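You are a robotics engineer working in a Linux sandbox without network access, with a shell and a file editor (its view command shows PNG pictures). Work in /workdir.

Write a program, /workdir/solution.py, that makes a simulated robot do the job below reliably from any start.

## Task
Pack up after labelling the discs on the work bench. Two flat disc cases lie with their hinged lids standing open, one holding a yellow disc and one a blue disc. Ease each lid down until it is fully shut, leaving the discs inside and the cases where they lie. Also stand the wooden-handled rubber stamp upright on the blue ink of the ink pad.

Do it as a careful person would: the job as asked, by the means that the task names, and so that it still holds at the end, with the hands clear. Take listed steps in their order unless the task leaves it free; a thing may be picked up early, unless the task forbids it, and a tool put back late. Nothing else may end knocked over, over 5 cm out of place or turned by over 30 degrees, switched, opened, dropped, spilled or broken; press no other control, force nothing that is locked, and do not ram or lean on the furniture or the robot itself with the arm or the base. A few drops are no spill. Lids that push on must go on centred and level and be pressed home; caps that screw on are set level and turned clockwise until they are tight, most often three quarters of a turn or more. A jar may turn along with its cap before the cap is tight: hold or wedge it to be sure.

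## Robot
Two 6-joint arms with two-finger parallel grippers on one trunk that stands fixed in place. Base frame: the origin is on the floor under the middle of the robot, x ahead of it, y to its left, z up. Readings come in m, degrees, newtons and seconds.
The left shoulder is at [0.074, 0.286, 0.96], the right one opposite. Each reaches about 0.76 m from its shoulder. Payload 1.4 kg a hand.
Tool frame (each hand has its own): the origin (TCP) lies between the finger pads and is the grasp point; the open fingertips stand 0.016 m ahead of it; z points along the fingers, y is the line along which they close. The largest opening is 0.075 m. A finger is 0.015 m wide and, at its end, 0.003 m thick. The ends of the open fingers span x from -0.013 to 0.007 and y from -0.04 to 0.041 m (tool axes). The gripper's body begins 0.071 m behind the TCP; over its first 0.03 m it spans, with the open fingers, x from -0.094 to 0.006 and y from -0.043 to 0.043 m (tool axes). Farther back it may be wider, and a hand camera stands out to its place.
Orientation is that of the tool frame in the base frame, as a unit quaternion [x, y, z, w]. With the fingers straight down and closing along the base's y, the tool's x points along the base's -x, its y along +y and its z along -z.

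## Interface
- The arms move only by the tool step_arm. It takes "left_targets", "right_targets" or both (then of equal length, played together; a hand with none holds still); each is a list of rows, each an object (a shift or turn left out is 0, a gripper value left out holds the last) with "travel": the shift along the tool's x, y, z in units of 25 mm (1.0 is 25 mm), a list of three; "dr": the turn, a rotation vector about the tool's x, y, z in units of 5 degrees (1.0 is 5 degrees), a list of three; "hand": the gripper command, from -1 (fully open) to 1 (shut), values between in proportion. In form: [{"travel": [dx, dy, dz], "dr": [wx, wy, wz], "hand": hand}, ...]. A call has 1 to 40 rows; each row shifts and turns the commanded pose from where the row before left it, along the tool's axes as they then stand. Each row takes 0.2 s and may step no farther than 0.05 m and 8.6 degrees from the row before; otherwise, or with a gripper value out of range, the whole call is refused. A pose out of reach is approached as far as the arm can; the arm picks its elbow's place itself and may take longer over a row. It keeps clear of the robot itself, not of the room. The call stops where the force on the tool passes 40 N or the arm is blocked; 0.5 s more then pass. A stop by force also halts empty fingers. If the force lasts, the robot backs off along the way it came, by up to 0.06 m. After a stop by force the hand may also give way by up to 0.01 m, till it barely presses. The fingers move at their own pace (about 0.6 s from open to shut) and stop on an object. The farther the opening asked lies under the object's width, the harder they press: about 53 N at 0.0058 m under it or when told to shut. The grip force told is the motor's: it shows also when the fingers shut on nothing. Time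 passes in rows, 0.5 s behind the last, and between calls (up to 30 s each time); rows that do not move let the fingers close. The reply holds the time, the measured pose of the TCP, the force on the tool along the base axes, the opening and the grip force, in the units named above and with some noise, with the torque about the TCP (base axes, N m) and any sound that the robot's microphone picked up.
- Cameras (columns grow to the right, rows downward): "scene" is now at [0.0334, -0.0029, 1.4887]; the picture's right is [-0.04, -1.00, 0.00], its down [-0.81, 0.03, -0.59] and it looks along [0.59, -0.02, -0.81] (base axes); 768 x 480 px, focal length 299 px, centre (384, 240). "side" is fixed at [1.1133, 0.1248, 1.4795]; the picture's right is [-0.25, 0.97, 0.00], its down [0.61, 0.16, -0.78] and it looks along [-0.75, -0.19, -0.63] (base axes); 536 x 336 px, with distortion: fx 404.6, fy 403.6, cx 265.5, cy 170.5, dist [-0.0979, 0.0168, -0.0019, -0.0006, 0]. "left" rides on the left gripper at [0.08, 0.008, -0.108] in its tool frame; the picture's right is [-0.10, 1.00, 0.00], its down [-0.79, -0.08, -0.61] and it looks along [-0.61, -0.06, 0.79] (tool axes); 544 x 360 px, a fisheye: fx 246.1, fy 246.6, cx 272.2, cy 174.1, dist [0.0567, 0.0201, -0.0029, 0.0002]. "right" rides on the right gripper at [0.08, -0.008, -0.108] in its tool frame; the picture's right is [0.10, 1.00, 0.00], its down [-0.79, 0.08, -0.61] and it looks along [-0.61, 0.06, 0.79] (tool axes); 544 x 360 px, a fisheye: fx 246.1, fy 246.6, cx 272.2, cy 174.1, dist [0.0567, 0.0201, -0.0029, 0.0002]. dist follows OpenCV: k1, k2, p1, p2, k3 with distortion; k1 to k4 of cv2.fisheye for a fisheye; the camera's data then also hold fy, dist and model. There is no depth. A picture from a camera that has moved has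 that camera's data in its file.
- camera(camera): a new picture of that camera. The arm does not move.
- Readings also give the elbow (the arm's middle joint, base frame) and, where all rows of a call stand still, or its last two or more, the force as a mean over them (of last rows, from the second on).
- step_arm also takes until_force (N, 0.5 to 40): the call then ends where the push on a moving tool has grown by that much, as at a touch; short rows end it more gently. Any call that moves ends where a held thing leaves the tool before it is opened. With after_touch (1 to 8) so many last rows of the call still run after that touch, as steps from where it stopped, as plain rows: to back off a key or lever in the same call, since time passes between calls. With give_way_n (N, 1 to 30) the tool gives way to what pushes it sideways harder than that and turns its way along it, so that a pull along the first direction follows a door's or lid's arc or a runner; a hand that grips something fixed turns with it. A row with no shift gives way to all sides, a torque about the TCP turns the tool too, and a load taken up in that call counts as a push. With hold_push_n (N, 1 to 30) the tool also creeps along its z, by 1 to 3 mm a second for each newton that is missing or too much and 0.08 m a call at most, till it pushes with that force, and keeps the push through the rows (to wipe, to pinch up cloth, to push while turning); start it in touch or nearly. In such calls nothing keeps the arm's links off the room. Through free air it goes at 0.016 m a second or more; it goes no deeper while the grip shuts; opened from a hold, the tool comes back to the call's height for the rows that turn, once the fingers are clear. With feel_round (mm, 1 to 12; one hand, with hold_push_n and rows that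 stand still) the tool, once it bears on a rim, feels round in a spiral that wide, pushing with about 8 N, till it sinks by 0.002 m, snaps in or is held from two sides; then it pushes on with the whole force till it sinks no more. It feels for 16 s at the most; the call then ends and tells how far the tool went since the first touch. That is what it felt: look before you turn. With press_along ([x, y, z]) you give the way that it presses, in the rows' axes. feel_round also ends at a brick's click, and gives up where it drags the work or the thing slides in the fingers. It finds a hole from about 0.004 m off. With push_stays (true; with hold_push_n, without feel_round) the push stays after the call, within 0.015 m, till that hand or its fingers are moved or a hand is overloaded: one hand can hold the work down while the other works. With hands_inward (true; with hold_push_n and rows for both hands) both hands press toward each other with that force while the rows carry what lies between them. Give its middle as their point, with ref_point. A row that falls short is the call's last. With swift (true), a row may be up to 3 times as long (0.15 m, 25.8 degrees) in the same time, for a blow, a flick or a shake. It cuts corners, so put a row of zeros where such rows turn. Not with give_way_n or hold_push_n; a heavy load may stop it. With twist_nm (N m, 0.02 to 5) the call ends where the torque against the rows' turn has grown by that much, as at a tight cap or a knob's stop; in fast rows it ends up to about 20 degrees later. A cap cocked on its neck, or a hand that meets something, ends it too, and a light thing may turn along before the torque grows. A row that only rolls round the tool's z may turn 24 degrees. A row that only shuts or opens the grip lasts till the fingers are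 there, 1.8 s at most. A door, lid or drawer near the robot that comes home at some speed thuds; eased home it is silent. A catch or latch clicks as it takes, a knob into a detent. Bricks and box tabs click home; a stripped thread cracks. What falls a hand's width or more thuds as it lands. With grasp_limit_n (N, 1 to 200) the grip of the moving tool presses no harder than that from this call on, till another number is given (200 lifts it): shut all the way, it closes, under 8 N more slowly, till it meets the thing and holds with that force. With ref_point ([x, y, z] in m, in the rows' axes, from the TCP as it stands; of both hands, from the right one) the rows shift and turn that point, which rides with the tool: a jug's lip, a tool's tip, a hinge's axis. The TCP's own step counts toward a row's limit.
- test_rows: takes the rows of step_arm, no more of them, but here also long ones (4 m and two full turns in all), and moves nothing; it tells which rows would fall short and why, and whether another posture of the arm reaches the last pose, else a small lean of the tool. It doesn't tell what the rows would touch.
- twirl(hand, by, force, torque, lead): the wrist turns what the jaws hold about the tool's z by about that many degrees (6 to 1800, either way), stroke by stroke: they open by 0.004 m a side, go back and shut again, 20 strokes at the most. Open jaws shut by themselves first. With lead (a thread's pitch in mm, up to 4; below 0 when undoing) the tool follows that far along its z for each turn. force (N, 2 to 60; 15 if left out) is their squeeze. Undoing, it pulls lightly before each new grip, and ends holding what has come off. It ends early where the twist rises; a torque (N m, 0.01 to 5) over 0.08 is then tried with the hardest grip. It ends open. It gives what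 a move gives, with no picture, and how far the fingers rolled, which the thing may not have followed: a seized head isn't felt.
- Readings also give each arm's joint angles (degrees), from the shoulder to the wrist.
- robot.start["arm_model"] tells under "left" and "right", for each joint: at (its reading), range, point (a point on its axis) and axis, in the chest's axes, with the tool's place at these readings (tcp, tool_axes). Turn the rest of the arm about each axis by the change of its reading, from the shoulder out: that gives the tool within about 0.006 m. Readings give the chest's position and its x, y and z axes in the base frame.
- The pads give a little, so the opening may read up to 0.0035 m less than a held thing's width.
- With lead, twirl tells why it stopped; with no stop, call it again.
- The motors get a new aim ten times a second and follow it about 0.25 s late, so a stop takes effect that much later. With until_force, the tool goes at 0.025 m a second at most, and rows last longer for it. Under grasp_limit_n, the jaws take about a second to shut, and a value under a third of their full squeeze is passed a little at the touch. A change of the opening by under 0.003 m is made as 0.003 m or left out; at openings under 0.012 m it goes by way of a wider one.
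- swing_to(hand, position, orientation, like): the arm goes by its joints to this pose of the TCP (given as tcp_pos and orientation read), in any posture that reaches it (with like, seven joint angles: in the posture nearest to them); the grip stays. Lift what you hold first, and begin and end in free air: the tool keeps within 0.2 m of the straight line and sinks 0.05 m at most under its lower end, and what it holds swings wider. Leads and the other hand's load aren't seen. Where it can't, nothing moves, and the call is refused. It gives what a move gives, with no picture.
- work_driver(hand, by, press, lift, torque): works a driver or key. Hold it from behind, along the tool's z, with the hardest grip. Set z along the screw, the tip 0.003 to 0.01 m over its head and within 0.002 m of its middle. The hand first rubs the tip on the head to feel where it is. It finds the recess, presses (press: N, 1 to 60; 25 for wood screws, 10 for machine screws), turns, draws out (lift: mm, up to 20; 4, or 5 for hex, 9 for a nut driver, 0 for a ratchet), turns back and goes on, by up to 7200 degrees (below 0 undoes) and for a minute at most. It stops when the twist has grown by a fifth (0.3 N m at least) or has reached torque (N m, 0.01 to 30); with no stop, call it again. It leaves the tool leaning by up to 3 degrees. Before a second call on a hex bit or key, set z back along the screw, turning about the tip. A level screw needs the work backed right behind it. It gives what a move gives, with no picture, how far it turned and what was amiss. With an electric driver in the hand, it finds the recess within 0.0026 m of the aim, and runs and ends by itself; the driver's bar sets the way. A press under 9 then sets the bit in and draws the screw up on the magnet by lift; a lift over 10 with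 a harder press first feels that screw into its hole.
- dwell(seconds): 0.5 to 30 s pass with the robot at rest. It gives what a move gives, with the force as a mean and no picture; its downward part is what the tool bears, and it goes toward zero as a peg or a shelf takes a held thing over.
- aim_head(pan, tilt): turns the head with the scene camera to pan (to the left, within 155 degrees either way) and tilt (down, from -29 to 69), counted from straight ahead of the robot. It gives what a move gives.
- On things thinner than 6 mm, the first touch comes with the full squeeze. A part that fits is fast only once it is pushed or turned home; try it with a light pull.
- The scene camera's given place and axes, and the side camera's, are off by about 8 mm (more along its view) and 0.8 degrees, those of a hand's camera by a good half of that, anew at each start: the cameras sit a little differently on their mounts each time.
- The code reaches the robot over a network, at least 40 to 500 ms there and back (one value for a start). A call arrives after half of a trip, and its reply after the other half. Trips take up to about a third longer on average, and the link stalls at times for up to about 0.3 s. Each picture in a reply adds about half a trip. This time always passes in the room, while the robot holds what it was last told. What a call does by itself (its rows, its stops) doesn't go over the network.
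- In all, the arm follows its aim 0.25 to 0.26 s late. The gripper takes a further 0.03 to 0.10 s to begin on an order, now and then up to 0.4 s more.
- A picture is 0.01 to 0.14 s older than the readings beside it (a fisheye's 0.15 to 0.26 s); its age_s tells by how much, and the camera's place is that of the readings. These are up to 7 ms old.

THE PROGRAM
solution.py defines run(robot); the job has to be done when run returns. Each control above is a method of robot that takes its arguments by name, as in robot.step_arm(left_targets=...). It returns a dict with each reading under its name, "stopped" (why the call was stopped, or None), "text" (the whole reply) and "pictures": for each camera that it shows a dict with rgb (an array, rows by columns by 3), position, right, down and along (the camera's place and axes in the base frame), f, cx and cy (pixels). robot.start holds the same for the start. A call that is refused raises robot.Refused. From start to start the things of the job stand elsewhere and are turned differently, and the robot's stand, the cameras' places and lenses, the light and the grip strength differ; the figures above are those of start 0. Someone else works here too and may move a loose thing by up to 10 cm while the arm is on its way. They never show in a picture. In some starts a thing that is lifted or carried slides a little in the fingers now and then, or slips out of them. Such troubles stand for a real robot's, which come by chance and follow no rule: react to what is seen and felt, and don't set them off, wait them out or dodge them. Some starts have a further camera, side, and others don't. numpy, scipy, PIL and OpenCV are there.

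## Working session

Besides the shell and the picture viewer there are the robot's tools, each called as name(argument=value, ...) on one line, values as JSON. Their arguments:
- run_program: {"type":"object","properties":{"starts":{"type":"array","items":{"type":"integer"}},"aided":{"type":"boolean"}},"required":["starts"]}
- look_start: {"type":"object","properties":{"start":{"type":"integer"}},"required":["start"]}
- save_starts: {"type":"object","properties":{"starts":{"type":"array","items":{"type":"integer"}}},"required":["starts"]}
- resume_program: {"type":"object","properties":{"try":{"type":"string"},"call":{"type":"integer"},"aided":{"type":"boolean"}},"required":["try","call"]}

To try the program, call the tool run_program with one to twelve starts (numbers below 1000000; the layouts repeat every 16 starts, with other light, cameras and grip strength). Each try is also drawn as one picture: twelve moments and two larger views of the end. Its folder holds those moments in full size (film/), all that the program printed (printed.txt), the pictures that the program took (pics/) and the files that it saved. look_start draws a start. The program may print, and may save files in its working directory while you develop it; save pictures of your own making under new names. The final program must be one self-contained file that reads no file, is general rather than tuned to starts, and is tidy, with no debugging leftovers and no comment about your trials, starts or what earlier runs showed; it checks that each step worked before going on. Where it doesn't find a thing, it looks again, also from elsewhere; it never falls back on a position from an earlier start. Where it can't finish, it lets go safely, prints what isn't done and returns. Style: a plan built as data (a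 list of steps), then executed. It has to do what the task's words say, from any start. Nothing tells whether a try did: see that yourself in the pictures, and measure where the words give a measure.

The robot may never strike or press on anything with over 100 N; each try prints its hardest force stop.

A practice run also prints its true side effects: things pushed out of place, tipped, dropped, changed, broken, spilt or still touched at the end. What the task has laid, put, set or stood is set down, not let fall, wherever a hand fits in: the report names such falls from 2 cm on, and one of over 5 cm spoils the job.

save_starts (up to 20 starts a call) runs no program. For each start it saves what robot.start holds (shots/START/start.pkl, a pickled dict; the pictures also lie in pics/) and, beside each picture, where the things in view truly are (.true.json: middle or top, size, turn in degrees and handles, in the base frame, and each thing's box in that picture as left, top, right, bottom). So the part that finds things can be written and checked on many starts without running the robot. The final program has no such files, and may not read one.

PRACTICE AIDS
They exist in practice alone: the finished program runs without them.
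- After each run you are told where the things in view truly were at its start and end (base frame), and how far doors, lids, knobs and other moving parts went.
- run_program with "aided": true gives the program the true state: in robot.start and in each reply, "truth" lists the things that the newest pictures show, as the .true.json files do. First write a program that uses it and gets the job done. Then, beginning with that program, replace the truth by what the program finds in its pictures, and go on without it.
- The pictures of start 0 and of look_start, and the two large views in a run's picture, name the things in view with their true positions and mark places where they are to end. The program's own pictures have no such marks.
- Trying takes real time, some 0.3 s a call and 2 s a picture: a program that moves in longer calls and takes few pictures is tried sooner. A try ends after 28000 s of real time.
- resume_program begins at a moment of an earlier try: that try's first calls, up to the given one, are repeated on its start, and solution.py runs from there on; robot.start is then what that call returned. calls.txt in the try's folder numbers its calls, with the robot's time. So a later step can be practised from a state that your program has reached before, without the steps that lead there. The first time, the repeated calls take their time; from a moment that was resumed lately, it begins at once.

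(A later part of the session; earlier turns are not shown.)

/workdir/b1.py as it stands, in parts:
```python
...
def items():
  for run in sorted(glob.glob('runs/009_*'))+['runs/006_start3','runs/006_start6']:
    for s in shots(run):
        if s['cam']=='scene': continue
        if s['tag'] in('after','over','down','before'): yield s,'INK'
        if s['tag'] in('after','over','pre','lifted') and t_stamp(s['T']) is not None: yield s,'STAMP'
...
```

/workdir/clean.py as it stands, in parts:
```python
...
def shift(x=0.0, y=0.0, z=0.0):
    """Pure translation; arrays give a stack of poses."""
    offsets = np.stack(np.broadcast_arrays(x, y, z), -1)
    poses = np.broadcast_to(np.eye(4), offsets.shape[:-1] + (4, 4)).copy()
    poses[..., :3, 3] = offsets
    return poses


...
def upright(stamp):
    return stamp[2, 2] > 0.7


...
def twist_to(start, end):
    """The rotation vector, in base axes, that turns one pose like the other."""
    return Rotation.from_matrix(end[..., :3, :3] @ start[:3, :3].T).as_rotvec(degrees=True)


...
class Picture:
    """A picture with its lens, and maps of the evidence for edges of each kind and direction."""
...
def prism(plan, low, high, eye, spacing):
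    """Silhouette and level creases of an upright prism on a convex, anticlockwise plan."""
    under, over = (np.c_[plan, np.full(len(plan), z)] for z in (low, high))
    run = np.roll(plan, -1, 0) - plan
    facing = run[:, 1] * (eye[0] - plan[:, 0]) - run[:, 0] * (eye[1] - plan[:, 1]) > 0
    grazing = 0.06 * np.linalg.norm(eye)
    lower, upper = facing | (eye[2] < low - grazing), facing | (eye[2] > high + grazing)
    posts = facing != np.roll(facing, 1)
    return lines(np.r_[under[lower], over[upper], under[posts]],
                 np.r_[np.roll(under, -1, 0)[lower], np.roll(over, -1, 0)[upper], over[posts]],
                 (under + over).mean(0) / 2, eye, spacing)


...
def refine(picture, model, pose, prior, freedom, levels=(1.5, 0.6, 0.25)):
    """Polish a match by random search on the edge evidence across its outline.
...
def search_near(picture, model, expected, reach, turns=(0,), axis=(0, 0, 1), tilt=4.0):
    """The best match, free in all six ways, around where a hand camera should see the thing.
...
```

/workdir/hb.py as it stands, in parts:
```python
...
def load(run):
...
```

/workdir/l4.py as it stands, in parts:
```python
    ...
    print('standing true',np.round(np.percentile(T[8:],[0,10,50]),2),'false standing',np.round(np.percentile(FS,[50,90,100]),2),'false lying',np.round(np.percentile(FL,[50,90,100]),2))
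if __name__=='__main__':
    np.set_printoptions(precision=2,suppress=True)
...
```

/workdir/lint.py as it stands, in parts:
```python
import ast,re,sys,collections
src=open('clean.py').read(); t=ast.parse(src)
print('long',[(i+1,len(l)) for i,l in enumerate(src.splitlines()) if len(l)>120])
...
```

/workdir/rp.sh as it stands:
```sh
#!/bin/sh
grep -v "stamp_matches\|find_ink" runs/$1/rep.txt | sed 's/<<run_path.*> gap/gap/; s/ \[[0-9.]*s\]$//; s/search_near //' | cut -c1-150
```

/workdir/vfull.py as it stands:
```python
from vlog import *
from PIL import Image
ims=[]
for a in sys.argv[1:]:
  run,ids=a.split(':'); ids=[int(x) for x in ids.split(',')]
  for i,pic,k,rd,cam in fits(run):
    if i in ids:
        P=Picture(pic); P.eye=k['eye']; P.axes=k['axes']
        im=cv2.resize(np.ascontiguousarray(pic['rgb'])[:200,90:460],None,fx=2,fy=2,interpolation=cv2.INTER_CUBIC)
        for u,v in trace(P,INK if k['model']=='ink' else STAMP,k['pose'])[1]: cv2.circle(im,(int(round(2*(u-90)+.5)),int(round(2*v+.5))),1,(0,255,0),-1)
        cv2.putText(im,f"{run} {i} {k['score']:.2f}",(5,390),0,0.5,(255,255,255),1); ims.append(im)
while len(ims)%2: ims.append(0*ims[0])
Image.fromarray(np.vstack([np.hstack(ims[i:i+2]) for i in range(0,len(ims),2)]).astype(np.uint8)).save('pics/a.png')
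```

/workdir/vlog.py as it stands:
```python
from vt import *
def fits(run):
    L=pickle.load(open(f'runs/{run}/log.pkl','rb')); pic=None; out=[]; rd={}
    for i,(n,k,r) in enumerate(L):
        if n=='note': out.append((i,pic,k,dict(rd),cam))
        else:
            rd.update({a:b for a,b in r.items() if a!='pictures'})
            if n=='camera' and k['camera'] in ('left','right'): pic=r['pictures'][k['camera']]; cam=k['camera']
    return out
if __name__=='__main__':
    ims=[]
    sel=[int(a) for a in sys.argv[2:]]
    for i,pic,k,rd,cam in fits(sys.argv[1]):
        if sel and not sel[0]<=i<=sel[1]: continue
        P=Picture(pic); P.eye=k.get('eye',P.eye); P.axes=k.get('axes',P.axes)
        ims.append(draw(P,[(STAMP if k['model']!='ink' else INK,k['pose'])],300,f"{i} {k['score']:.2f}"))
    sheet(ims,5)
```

```bash
cd /workdir && ./rp.sh 029_start77 | cut -c1-120; grep -h "stamp_matches" runs/029_*/rep.txt | awk '{print $4}' | sort -n | head -8 | tr '\n' ' '
```

```text
    8 #6 find_stamp (363 -65 760 h-173 l0) 
   33 #13   !! dwell None click
   39 #17 find_stamp (363 -65 760 h8 l0) 
   64 #23   !! step_arm None click
   73 #27 find_stamp (363 -65 760 h9 l0) 
   73 #27 plan_stamp_move right cost 0.0 tilt 48 -> (630 -29 774 h-72 l0) 
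   88 #31 0.59 (365 -53 754 h14 l3) plain d [-0.4 12.7 -6.4]
   88 #31 plan_stamp_move right cost 0.0 tilt 48 -> (630 -29 774 h-72 l0) 
   93 #37 0.60 (361 -53 756 h14 l1) plain d [ 1.9 -0.6  0.6]
   97 #41 0.62 (363 -49 757 h13 l3) plain d [ 1.  -0.7  0.5]
  102 #47 0.58 (362 -51 758 h13 l1) plain d [0.5 2.  1.8]
  103 #50 0.57 (362 -51 758 h13 l1) plain d [-0.2 -0.4 -0.2]
  107 #51 take_stamp (362 -51 758 h13 l0) droop [-2.4  2.2  0. ] gap 0.0296 kit [-2.7  0.9 -2.5]
  110 #55 0.58 (361 -51 791 h14 l1) plain d [ 0.6  0.7 -0.3]
  110 #55 look  gap 0.0296 kit [-2.9  0.1 -2. ] pose (361 -51 791 h14 l1)
  119 #59 0.55 (597 -29 797 h-71 l4) plain d [0.1 0.2 0.4]
  119 #59 look  gap 0.0296 kit [-3.3  0.2 -2.1] pose (597 -29 797 h-71 l4)
  119 #61 0.54 (640 -22 774 h-72 l3) ink d [10.6 -6.8  4.2]
  124 #64 0.61 (626 -25 798 h-78 l15) plain d [ 4.6  2.  -0.1]
  124 #64 look  gap 0.0296 kit [-6.5  0.8  1.8] pose (626 -25 798 h-78 l15)
  124 #66 0.60 (642 -25 775 h-73 l4) ink d [ 1.8 -2.4  0.1]
  128 #69 0.62 (649 -19 782 h-68 l14) plain d [-4.5 -2.5 -1.1]
  128 #69 look  gap 0.0292 kit [-3.3  0.1 -2.3] pose (649 -19 782 h-68 l14)
  128 #71 0.60 (647 -21 778 h-73 l4) ink d [5.2 3.3 3.1]
  131 #74 0.61 (649 -24 805 h-75 l12) plain d [ 6.7  2.4 -0.5]
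  131 #74 look  gap 0.0292 kit [-7.3  0.5  3.5] pose (649 -24 805 h-75 l12)
  131 #76 0.64 (641 -22 774 h-73 l4) ink d [-6.1 -0.8 -3.3]
  135 #79 0.58 (637 -27 783 h-80 l7) plain d [ 0.5  0.7 -0.2]
  135 #79 look  gap 0.0292 kit [-7.5  1.   4.3] pose (637 -27 783 h-80 l7)
  135 #81 0.60 (645 -19 777 h-73 l4) ink d [3.6 3.1 2.7]
  138 #84 0.61 (634 -19 792 h-77 l5) plain d [-3.6 -2.3 -0.1]
  138 #84 look  gap 0.0292 kit [-5.5  0.5  0.5] pose (634 -19 792 h-77 l5)
  138 #86 0.64 (645 -22 778 h-74 l4) ink d [ 0.5 -3.2  0.9]
  150 #97 touch_down True [ 5.2 43.2] lag [ 1.   2.1 10.1]
  160 #101 find_stamp_on_ink (-11 16 3 h10 l0) 
  160 #102 find_stamp (645 -14 775 h116 l0) 
  160 #102 plan_stamp_move right cost 0.1 tilt 54 -> (633 -28 774 h108 l0) 
  178 #106 0.63 (655 -9 779 h118 l2) plain d [9.  6.8 3.8]
  178 #106 plan_stamp_move right cost 0.1 tilt 54 -> (633 -28 774 h108 l0) 
  183 #112 0.63 (652 -5 779 h118 l1) plain d [-1.3 -0.5  0.6]
  188 #117 0.61 (657 -4 776 h116 l1) plain d [ 5.4  1.7 -1.9]
  191 #121 0.68 (646 -8 779 h122 l11) plain d [2.1 0.7 2.1]
  195 #122 take_stamp (656 -5 778 h122 l1) droop [ 4.5 -7.9  0. ] gap 0.0289 kit [-5.3  1.4 -4.8]
  200 #128 0.59 (651 -9 801 h122 l6) plain d [-0.6 -1.1 -0.7]
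  200 #128 look  gap 0.0289 kit [-4.2  0.5 -5. ] pose (651 -9 801 h122 l6)
  203 #131 0.58 (597 -24 796 h111 l2) plain d [-3.9 -0.7  0.3]
  203 #131 look  gap 0.0289 kit [-2.3  0.  -8.4] pose (597 -24 796 h111 l2)
  203 #133 0.49 (648 -18 782 h-71 l1) ink d [4.1 0.8 3.8]
  209 #137 0.61 (649 -22 808 h109 l2) plain d [-0.5 -0.3 -0.8]
  209 #137 look  gap 0.0289 kit [-1.4 -0.3 -8.4] pose (649 -22 808 h109 l2)
  209 #139 0.62 (658 -19 775 h-73 l11) ink d [ 9.5 -0.4 -6.4]
  212 #142 0.62 (662 -19 785 h105 l13) plain d [ 2.  -0.6  2.7]
  212 #142 look  gap 0.0289 kit [-4.7 -0.6 -7.7] pose (662 -19 785 h105 l13)
  212 #144 0.60 (655 -19 779 h-74 l10) ink d [-2.9 -0.6  3.8]
  215 #147 0.61 (659 -23 788 h97 l17) plain d [-1.8  0.4  0.2]
  215 #147 look  gap 0.0289 kit [-4.  -0.2 -9.4] pose (659 -23 788 h97 l17)
  215 #149 0.61 (655 -19 780 h-74 l10) ink d [0.4 0.5 0.5]
  218 #152 0.59 (663 -13 812 h105 l17) plain d [-3.7 -0.5 -1.5]
  218 #152 look  gap 0.0289 kit [ -0.7  -0.3 -11.7] pose (663 -13 812 h105 l17)
  218 #154 0.60 (660 -17 775 h-73 l11) ink d [ 4.7  1.3 -4.6]
  221 #157 0.55 (662 -19 806 h106 l11) plain d [ 0.3  0.3 -0.6]
  221 #157 look  gap 0.0286 kit [ -0.5  -0.1 -11. ] pose (662 -19 806 h106 l11)
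  221 #158 retarget (629 -32 774 h106 l0) 
  225 #162 0.56 (606 -30 793 h106 l3) plain d [-1.2 -0.8  0.3]
  225 #162 look  gap 0.0286 kit [  0.4  -0.8 -12.1] pose (606 -30 793 h106 l3)
  225 #164 0.32 (648 -18 780 h-71 l1) ink d [8.  5.1 1.9]
  232 #170 0.56 (618 -34 794 h106 l0) plain d [-0.4  0.4 -0. ]
  232 #170 look  gap 0.0286 kit [  0.7  -0.3 -12.3] pose (618 -34 794 h106 l0)
  232 #172 0.53 (655 -19 778 h-73 l10) ink d [14.5  3.9  0.2]
  236 #175 0.50 (650 -22 780 h112 l7) plain d [0.6 0.  0.4]
  236 #175 look  gap 0.0286 kit [ -0.1  -0.4 -12.1] pose (650 -22 780 h112 l7)
  236 #177 0.63 (656 -18 776 h-73 l12) ink d [ 0.8  1.2 -2.7]
  239 #180 0.53 (655 -19 788 h113 l9) plain d [1.2 0.6 0.2]
  239 #180 look  gap 0.0286 kit [ -1.   -0.2 -11.2] pose (655 -19 788 h113 l9)
  239 #182 0.62 (657 -17 776 h-73 l12) ink d [1.2 0.7 0.2]
  248 #189 touch_down True [ 5.1 43.1] lag [-0.5  0.5  0.4]
  258 #193 find_stamp_on_ink (2 3 3 h9 l0) 
  258 #196 find_stamp_on_ink (1 3 3 h9 l0) 
1.20 1.21 1.22 1.24 1.30 1.30 1.31 1.32 
```

```bash
cd /workdir && python3 vfull.py 029_start77:59,64,69,74,133,139,142,147
```

```text
(no output)
```

View /workdir/pics/a.png

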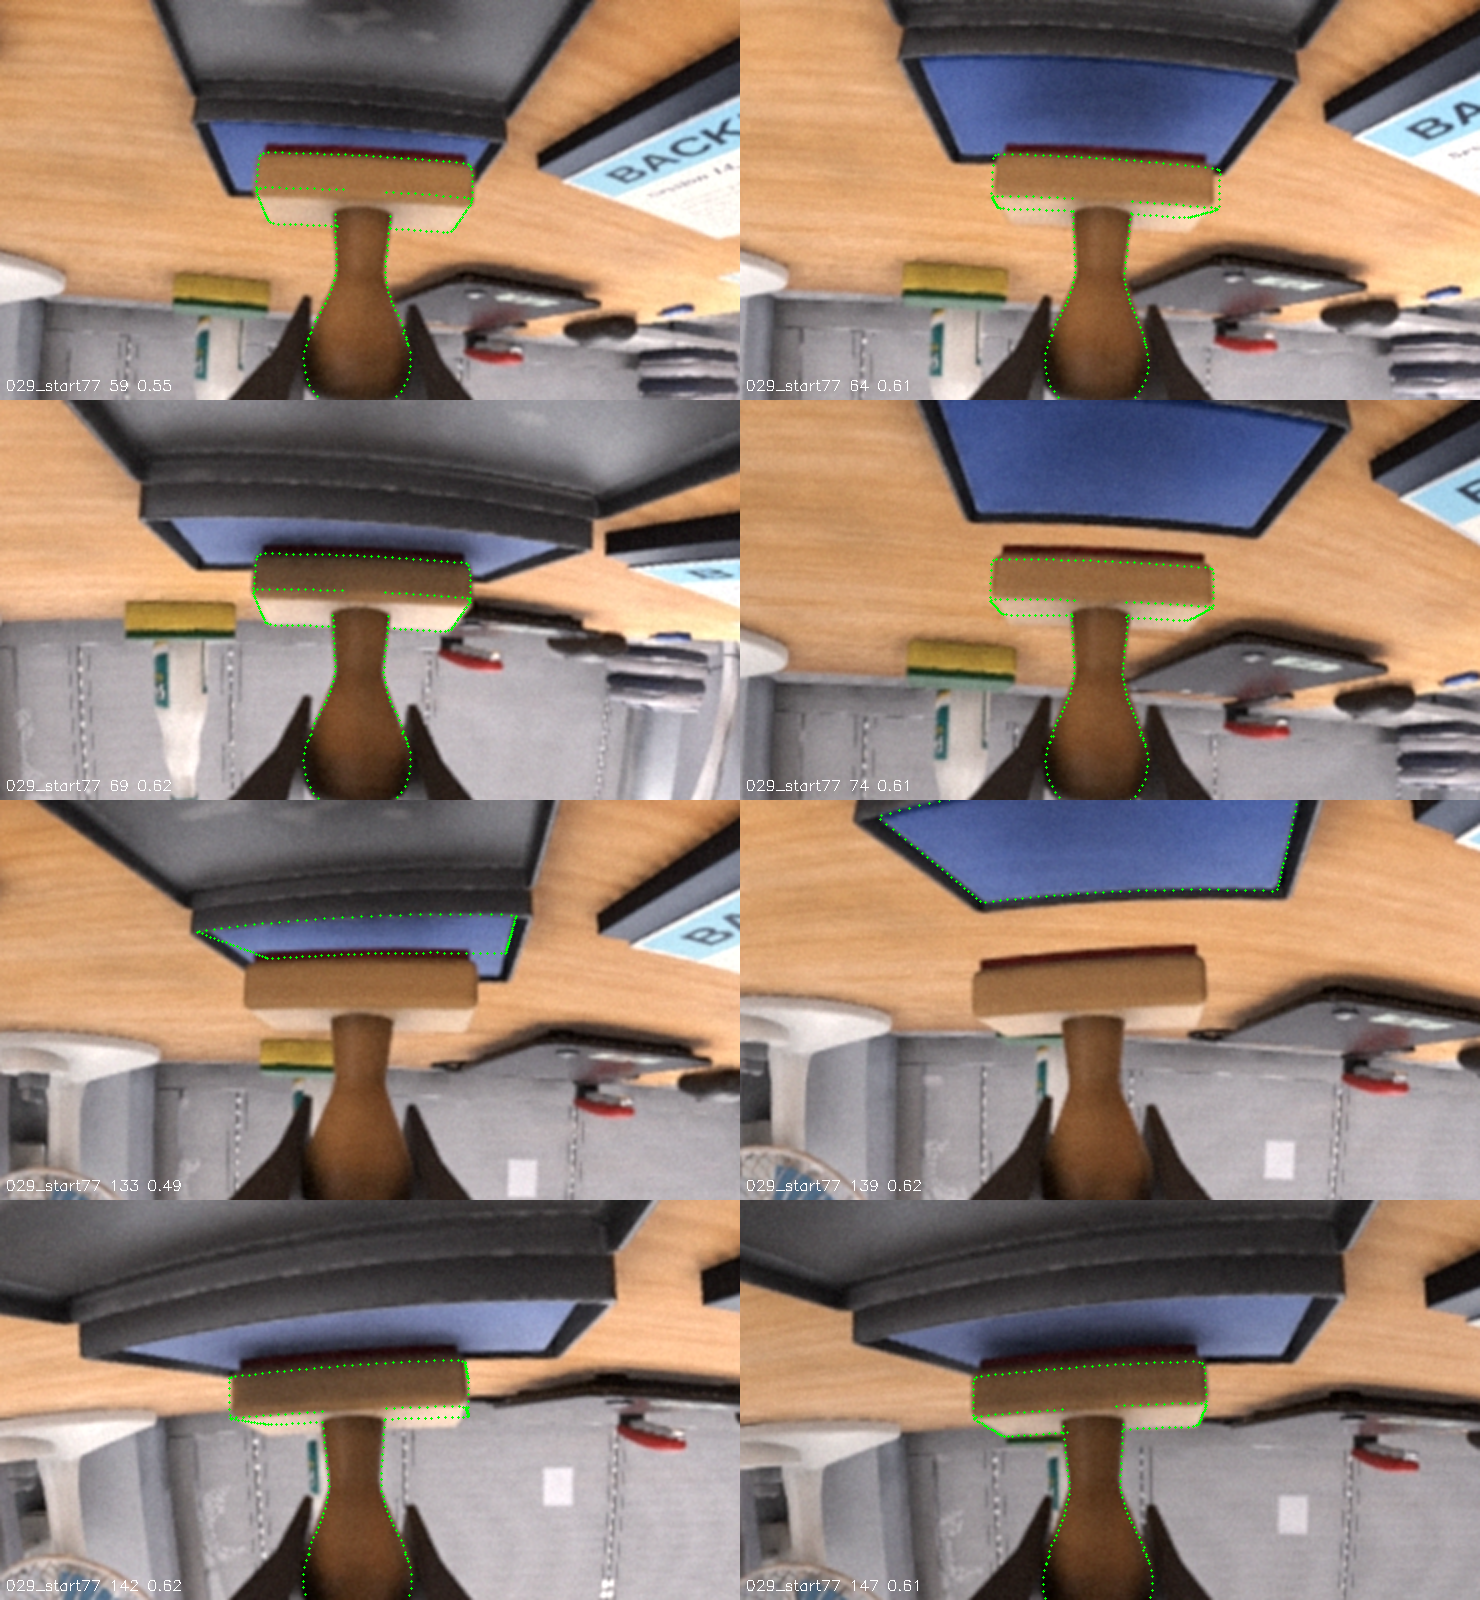

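```bash
cd /workdir && cat > m1.py <<'EOF'
# collect sequences of hand pictures: standing sights and in-hand looks
import pickle,numpy as np,glob
from clean import *
SEQ=[]
for f in sorted(glob.glob('runs/02[13-9]_*/log.pkl')):
    L=pickle.load(open(f,'rb')); cur=None; last=None
    for i,(n,k,r) in enumerate(L):
        if n=='camera' and k['camera'] in('left','right'): last=(k['camera'],r)
        if n=='aim_head' or (n=='step_arm' and len(list(k.values())[0])>17 and cur and not cur['held']): cur=None
        if n=='note' and k['model']=='plain':
            side,r=last; held=r[f'{side}_finger_gap']<0.04
            if k['expected'][2,2]<0.9 and (not held or cur is None or not cur['held']): cur=None; continue
            if cur is None or cur['held']!=held: cur=dict(run=f[5:-8],held=held,items=[]); SEQ.append(cur)
            tool=shift(*r[f'{side}_tcp_pos']); tool[:3,:3]=Rotation.from_quat(r[f'{side}_orientation']).as_matrix()
            cur['items'].append(dict(i=i,pic=r['pictures'][side],tool=tool,gap=r[f'{side}_finger_gap'],**k))
        if n=='step_arm' and cur and cur['held'] and max(r['left_finger_gap'],r['right_finger_gap'])>0.04 and min(r['left_finger_gap'],r['right_finger_gap'])>0.04: cur=None
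        if n=='step_arm' and cur and cur['held'] and min(r['left_finger_gap'],r['right_finger_gap'])<0.008 and r['left_finger_gap']+r['right_finger_gap']>0.07 and not any(0.008<r[s+'_finger_gap']<0.04 for s in('left','right')): cur=None
SEQ=[s for s in SEQ if len(s['items'])>=3]
pickle.dump(SEQ,open('seq.pkl','wb'))
for h in (0,1): print(h,sum(s['held']==h for s in SEQ),sum(len(s['items']) for s in SEQ if s['held']==h))
def cam(it):
    c=shift(*it['eye']); c[:3,:3]=it['axes'].T; return c
for s in SEQ:
    if s['held']:
        P=[np.linalg.inv(cam(it))@it['pose'] for it in s['items']]; E=np.linalg.inv(cam(s['items'][0]))@s['items'][0]['expected']
        a=[twist_to(E,p)[0] for p in P]
        if np.ptp(a+[0])>7: print('held',s['run'],s['items'][0]['i'],np.round(a),np.round([1000*it['gap'] for it in s['items']],1))
    else:
        a=[np.linalg.norm(twist_to(it['expected'],it['pose'])[:2]) for it in s['items']]
        if max(a[1:])>7: print('stand',s['run'],s['items'][0]['i'],np.round(a))
EOF
python3 m1.py
```

```text
Traceback (most recent call last):
  File "/workdir/m1.py", line 11, in <module>
    side,r=last; held=r[f'{side}_finger_gap']<0.04
                      ~^^^^^^^^^^^^^^^^^^^^^^
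KeyError: 'right_finger_gap'
```

```bash
cd /workdir && sed -i "s/    L=pickle.load(open(f,'rb')); cur=None; last=None/    L=pickle.load(open(f,'rb')); cur=None; last=None; rd={}/; s/        if n=='camera' and k\['camera'\] in('left','right'): last=(k\['camera'\],r)/        rd={**rd,**r}; r=rd\n&/" m1.py && python3 m1.py
```

```text
0 112 499
1 76 281
stand 023_start200 31 [4. 7. 6. 1. 0.]
stand 023_start204 67 [2. 3. 1. 7. 2.]
stand 023_start205 59 [ 1.  1.  1. 11.  4.]
held 023_start205 161 [ 2.  1. 25. 17. 24. 23. 17.] [29.1 29.1 29.1 29.1 29.1 29.1 29.1]
stand 023_start205 211 [4. 2. 2. 8. 3.]
stand 023_start205 275 [ 9.  1. 14.  1.  2.]
held 023_start209 188 [-3. 20. 20. 20. 18. 18.] [30.4 30.4 30.4 30.4 30.4 30.4]
held 024_start209 118 [13. 13. 13.] [30. 30. 30.]
held 025_start212 97 [-7. -4. -8.] [29.4 29.4 29.4]
held 025_start218 127 [-15. -15. -14.] [30.2 30.2 30.2]
stand 026_start214 163 [6. 0. 9. 1. 1.]
stand 028_start70 32 [6. 9. 5. 2.]
held 028_start70 51 [-5. -8. -8.] [29.1 29.1 29.1]
stand 029_start70 32 [5. 9. 4. 3.]
held 029_start77 55 [-0. -0. 15.  0. 13. 16. 19.] [29.6 29.6 29.6 29.2 29.2 29.2 29.2]
stand 029_start77 106 [ 2.  1.  1. 11.]
held 029_start77 128 [  4.   3.   3.  -1.  -9. -13. -13. -18. -18. -16. -13.] [28.9 28.9 28.9 28.9 28.9 28.9 28.6 28.6 28.6 28.6 28.6]
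```

```bash
cd /workdir && cat > m2.py <<'EOF'
import pickle,numpy as np,sys,types
from multiprocessing import Pool
SEQ=pickle.load(open('seq.pkl','rb'))
src=open('clean.py').read()
def mod(subs):
    s=src
    for a,b in subs: assert a in s,a; s=s.replace(a,b)
    m=types.ModuleType('m'); exec(s,m.__dict__); return m
V={'base':(mod([]),None),
   'graze.12':(mod([('grazing = 0.06','grazing = 0.12')]),None),
   'kept.08':(mod([]),0.08),
   'both':(mod([('grazing = 0.06','grazing = 0.12')]),0.08)}
C=V['base'][0]
def cam(it):
    c=C.shift(*it['eye']); c[:3,:3]=it['axes'].T; return c
def work(s):
    out={}
    pics=[]
    for it in s['items']:
        P=C.Picture(it['pic']); P.eye,P.axes=it['eye'],it['axes']; pics.append(P)
    for name,(M,keep) in V.items():
        if not s['held'] and keep: continue
        R=[]
        if s['held']:
            E=cur=np.linalg.inv(cam(s['items'][0]))@s['items'][0]['expected']
            for it,P in zip(s['items'],pics):
                exp=cam(it)@cur; turns,tilt=((-24,-12,0,12,24),8.0) if M.upright(exp) else ((0,),2.0)
                m=M.search_near(P,M.CLOSE_STAMP,exp,0.012,turns,it['tool'][:3,1],tilt); ks=0
                if keep:
                    k=M.refine(P,M.CLOSE_STAMP,exp,exp,(0.001,0.001,0.001,1.0,1.0,1.0)); ks=k.score
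                    if m.score<k.score+keep: m=k
                if m.score>0.46: cur=np.linalg.inv(cam(it))@m.pose
                R.append((C.twist_to(E,cur)[0],m.score,ks))
        else:
            for it,P in list(zip(s['items'],pics))[1:]:
                m=M.search_near(P,M.CLOSE_STAMP,it['expected'],0.015,(0,),tilt=8.0)
                R.append((np.linalg.norm(C.twist_to(it['expected'],m.pose)[:2]),m.score,0))
        out[name]=np.array(R)
    return s['run'],s['items'][0]['i'],s['held'],out
if __name__=='__main__':
    with Pool(2) as p: R=p.map(work,SEQ,1)
    pickle.dump(R,open('m2.pkl','wb'))
EOF
cat > m3.py <<'EOF'
import pickle,numpy as np
np.set_printoptions(precision=2,suppress=True,linewidth=220)
R=pickle.load(open('m2.pkl','rb'))
for held in (0,1):
    S=[r for r in R if r[2]==held]
    for name in S[0][3]:
        d=np.concatenate([np.abs(np.diff(r[3][name][:,0])) if held else r[3][name][:,0] for r in S]); sc=np.concatenate([r[3][name][:,1] for r in S])
        print(held,name,'mean %.2f'%d.mean(),'>4:',(d>4).sum(),'>6:',(d>6).sum(),'>9:',(d>9).sum(),'score',np.percentile(sc,[0,2,10,50]))
    for r in S:
        if max((np.ptp(np.r_[0,v[:,0]]) if held else v[:,0].max()) for v in r[3].values())>7:
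            print(' ',r[0],r[1],' | '.join(str(np.round(v[:,0]).astype(int)) for v in r[3].values()))
EOF
time timeout 570 python3 m2.py && python3 m3.py
```

```text
0 base mean 1.24 >4: 19 >6: 11 >9: 3 score [0.49 0.53 0.58 0.62]
0 graze.12 mean 1.17 >4: 18 >6: 7 >9: 1 score [0.49 0.53 0.58 0.62]
  023_start200 31 [7 6 1 0] | [7 6 1 0]
  023_start205 211 [2 2 9 2] | [2 2 1 3]
  023_start205 275 [ 1 16  2  1] | [1 1 2 1]
  026_start214 163 [0 9 1 1] | [0 9 6 5]
  028_start70 32 [9 5 2] | [9 4 2]
  029_start70 32 [9 4 3] | [9 4 0]
  029_start77 106 [ 1  1 11] | [1 1 2]
1 base mean 1.10 >4: 10 >6: 9 >9: 6 score [0.5  0.52 0.54 0.6 ]
1 graze.12 mean 0.91 >4: 7 >6: 5 >9: 3 score [0.5  0.52 0.55 0.6 ]
1 kept.08 mean 0.32 >4: 0 >6: 0 >9: 0 score [0.49 0.51 0.54 0.59]
1 both mean 0.30 >4: 0 >6: 0 >9: 0 score [0.49 0.51 0.54 0.59]
  023_start204 89 [ 1  0 -4 -4] | [-9 -9 -8 -8] | [0 0 0 0] | [ 0  0 -1  0]
  023_start205 86 [  2 -16 -16 -16 -15 -15 -15] | [  2 -16 -16 -16 -15 -15 -15] | [1 0 1 1 1 0 0] | [1 0 1 1 1 0 0]
  023_start205 235 [  0   0 -20   0] | [2 2 3 0] | [2 3 3 2] | [0 0 0 0]
  024_start209 118 [13 13 13] | [13 13 13] | [13 13 13] | [13 13 13]
  025_start212 97 [-7 -4 -8] | [-7 -4 -8] | [-1 -2 -2] | [-1 -2 -2]
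  025_start218 127 [-15 -14 -15] | [-15 -14 -15] | [-15 -15 -14] | [-15 -15 -14]
  028_start70 51 [-5  3  3] | [-6 -4  4] | [0 1 2] | [0 1 2]
  029_start77 55 [ 0 -1  0  0 13 15 18] | [ 0 -1  0  0  1  1  0] | [0 0 0 0 1 0 0] | [0 0 0 0 1 0 0]
  029_start77 128 [  4   1  -9  -8  -9  -8  -8 -18 -18 -16 -13] | [ -3  -3  -1  -3  -3  -3  -2 -18 -18   1   0] | [0 0 1 1 2 1 3 3 3 3 3] | [ 0  0 -1 -1 -1 -1 -1  0  0  0  0]
real	3m44.969s
user	6m49.320s
sys	0m28.927s
```

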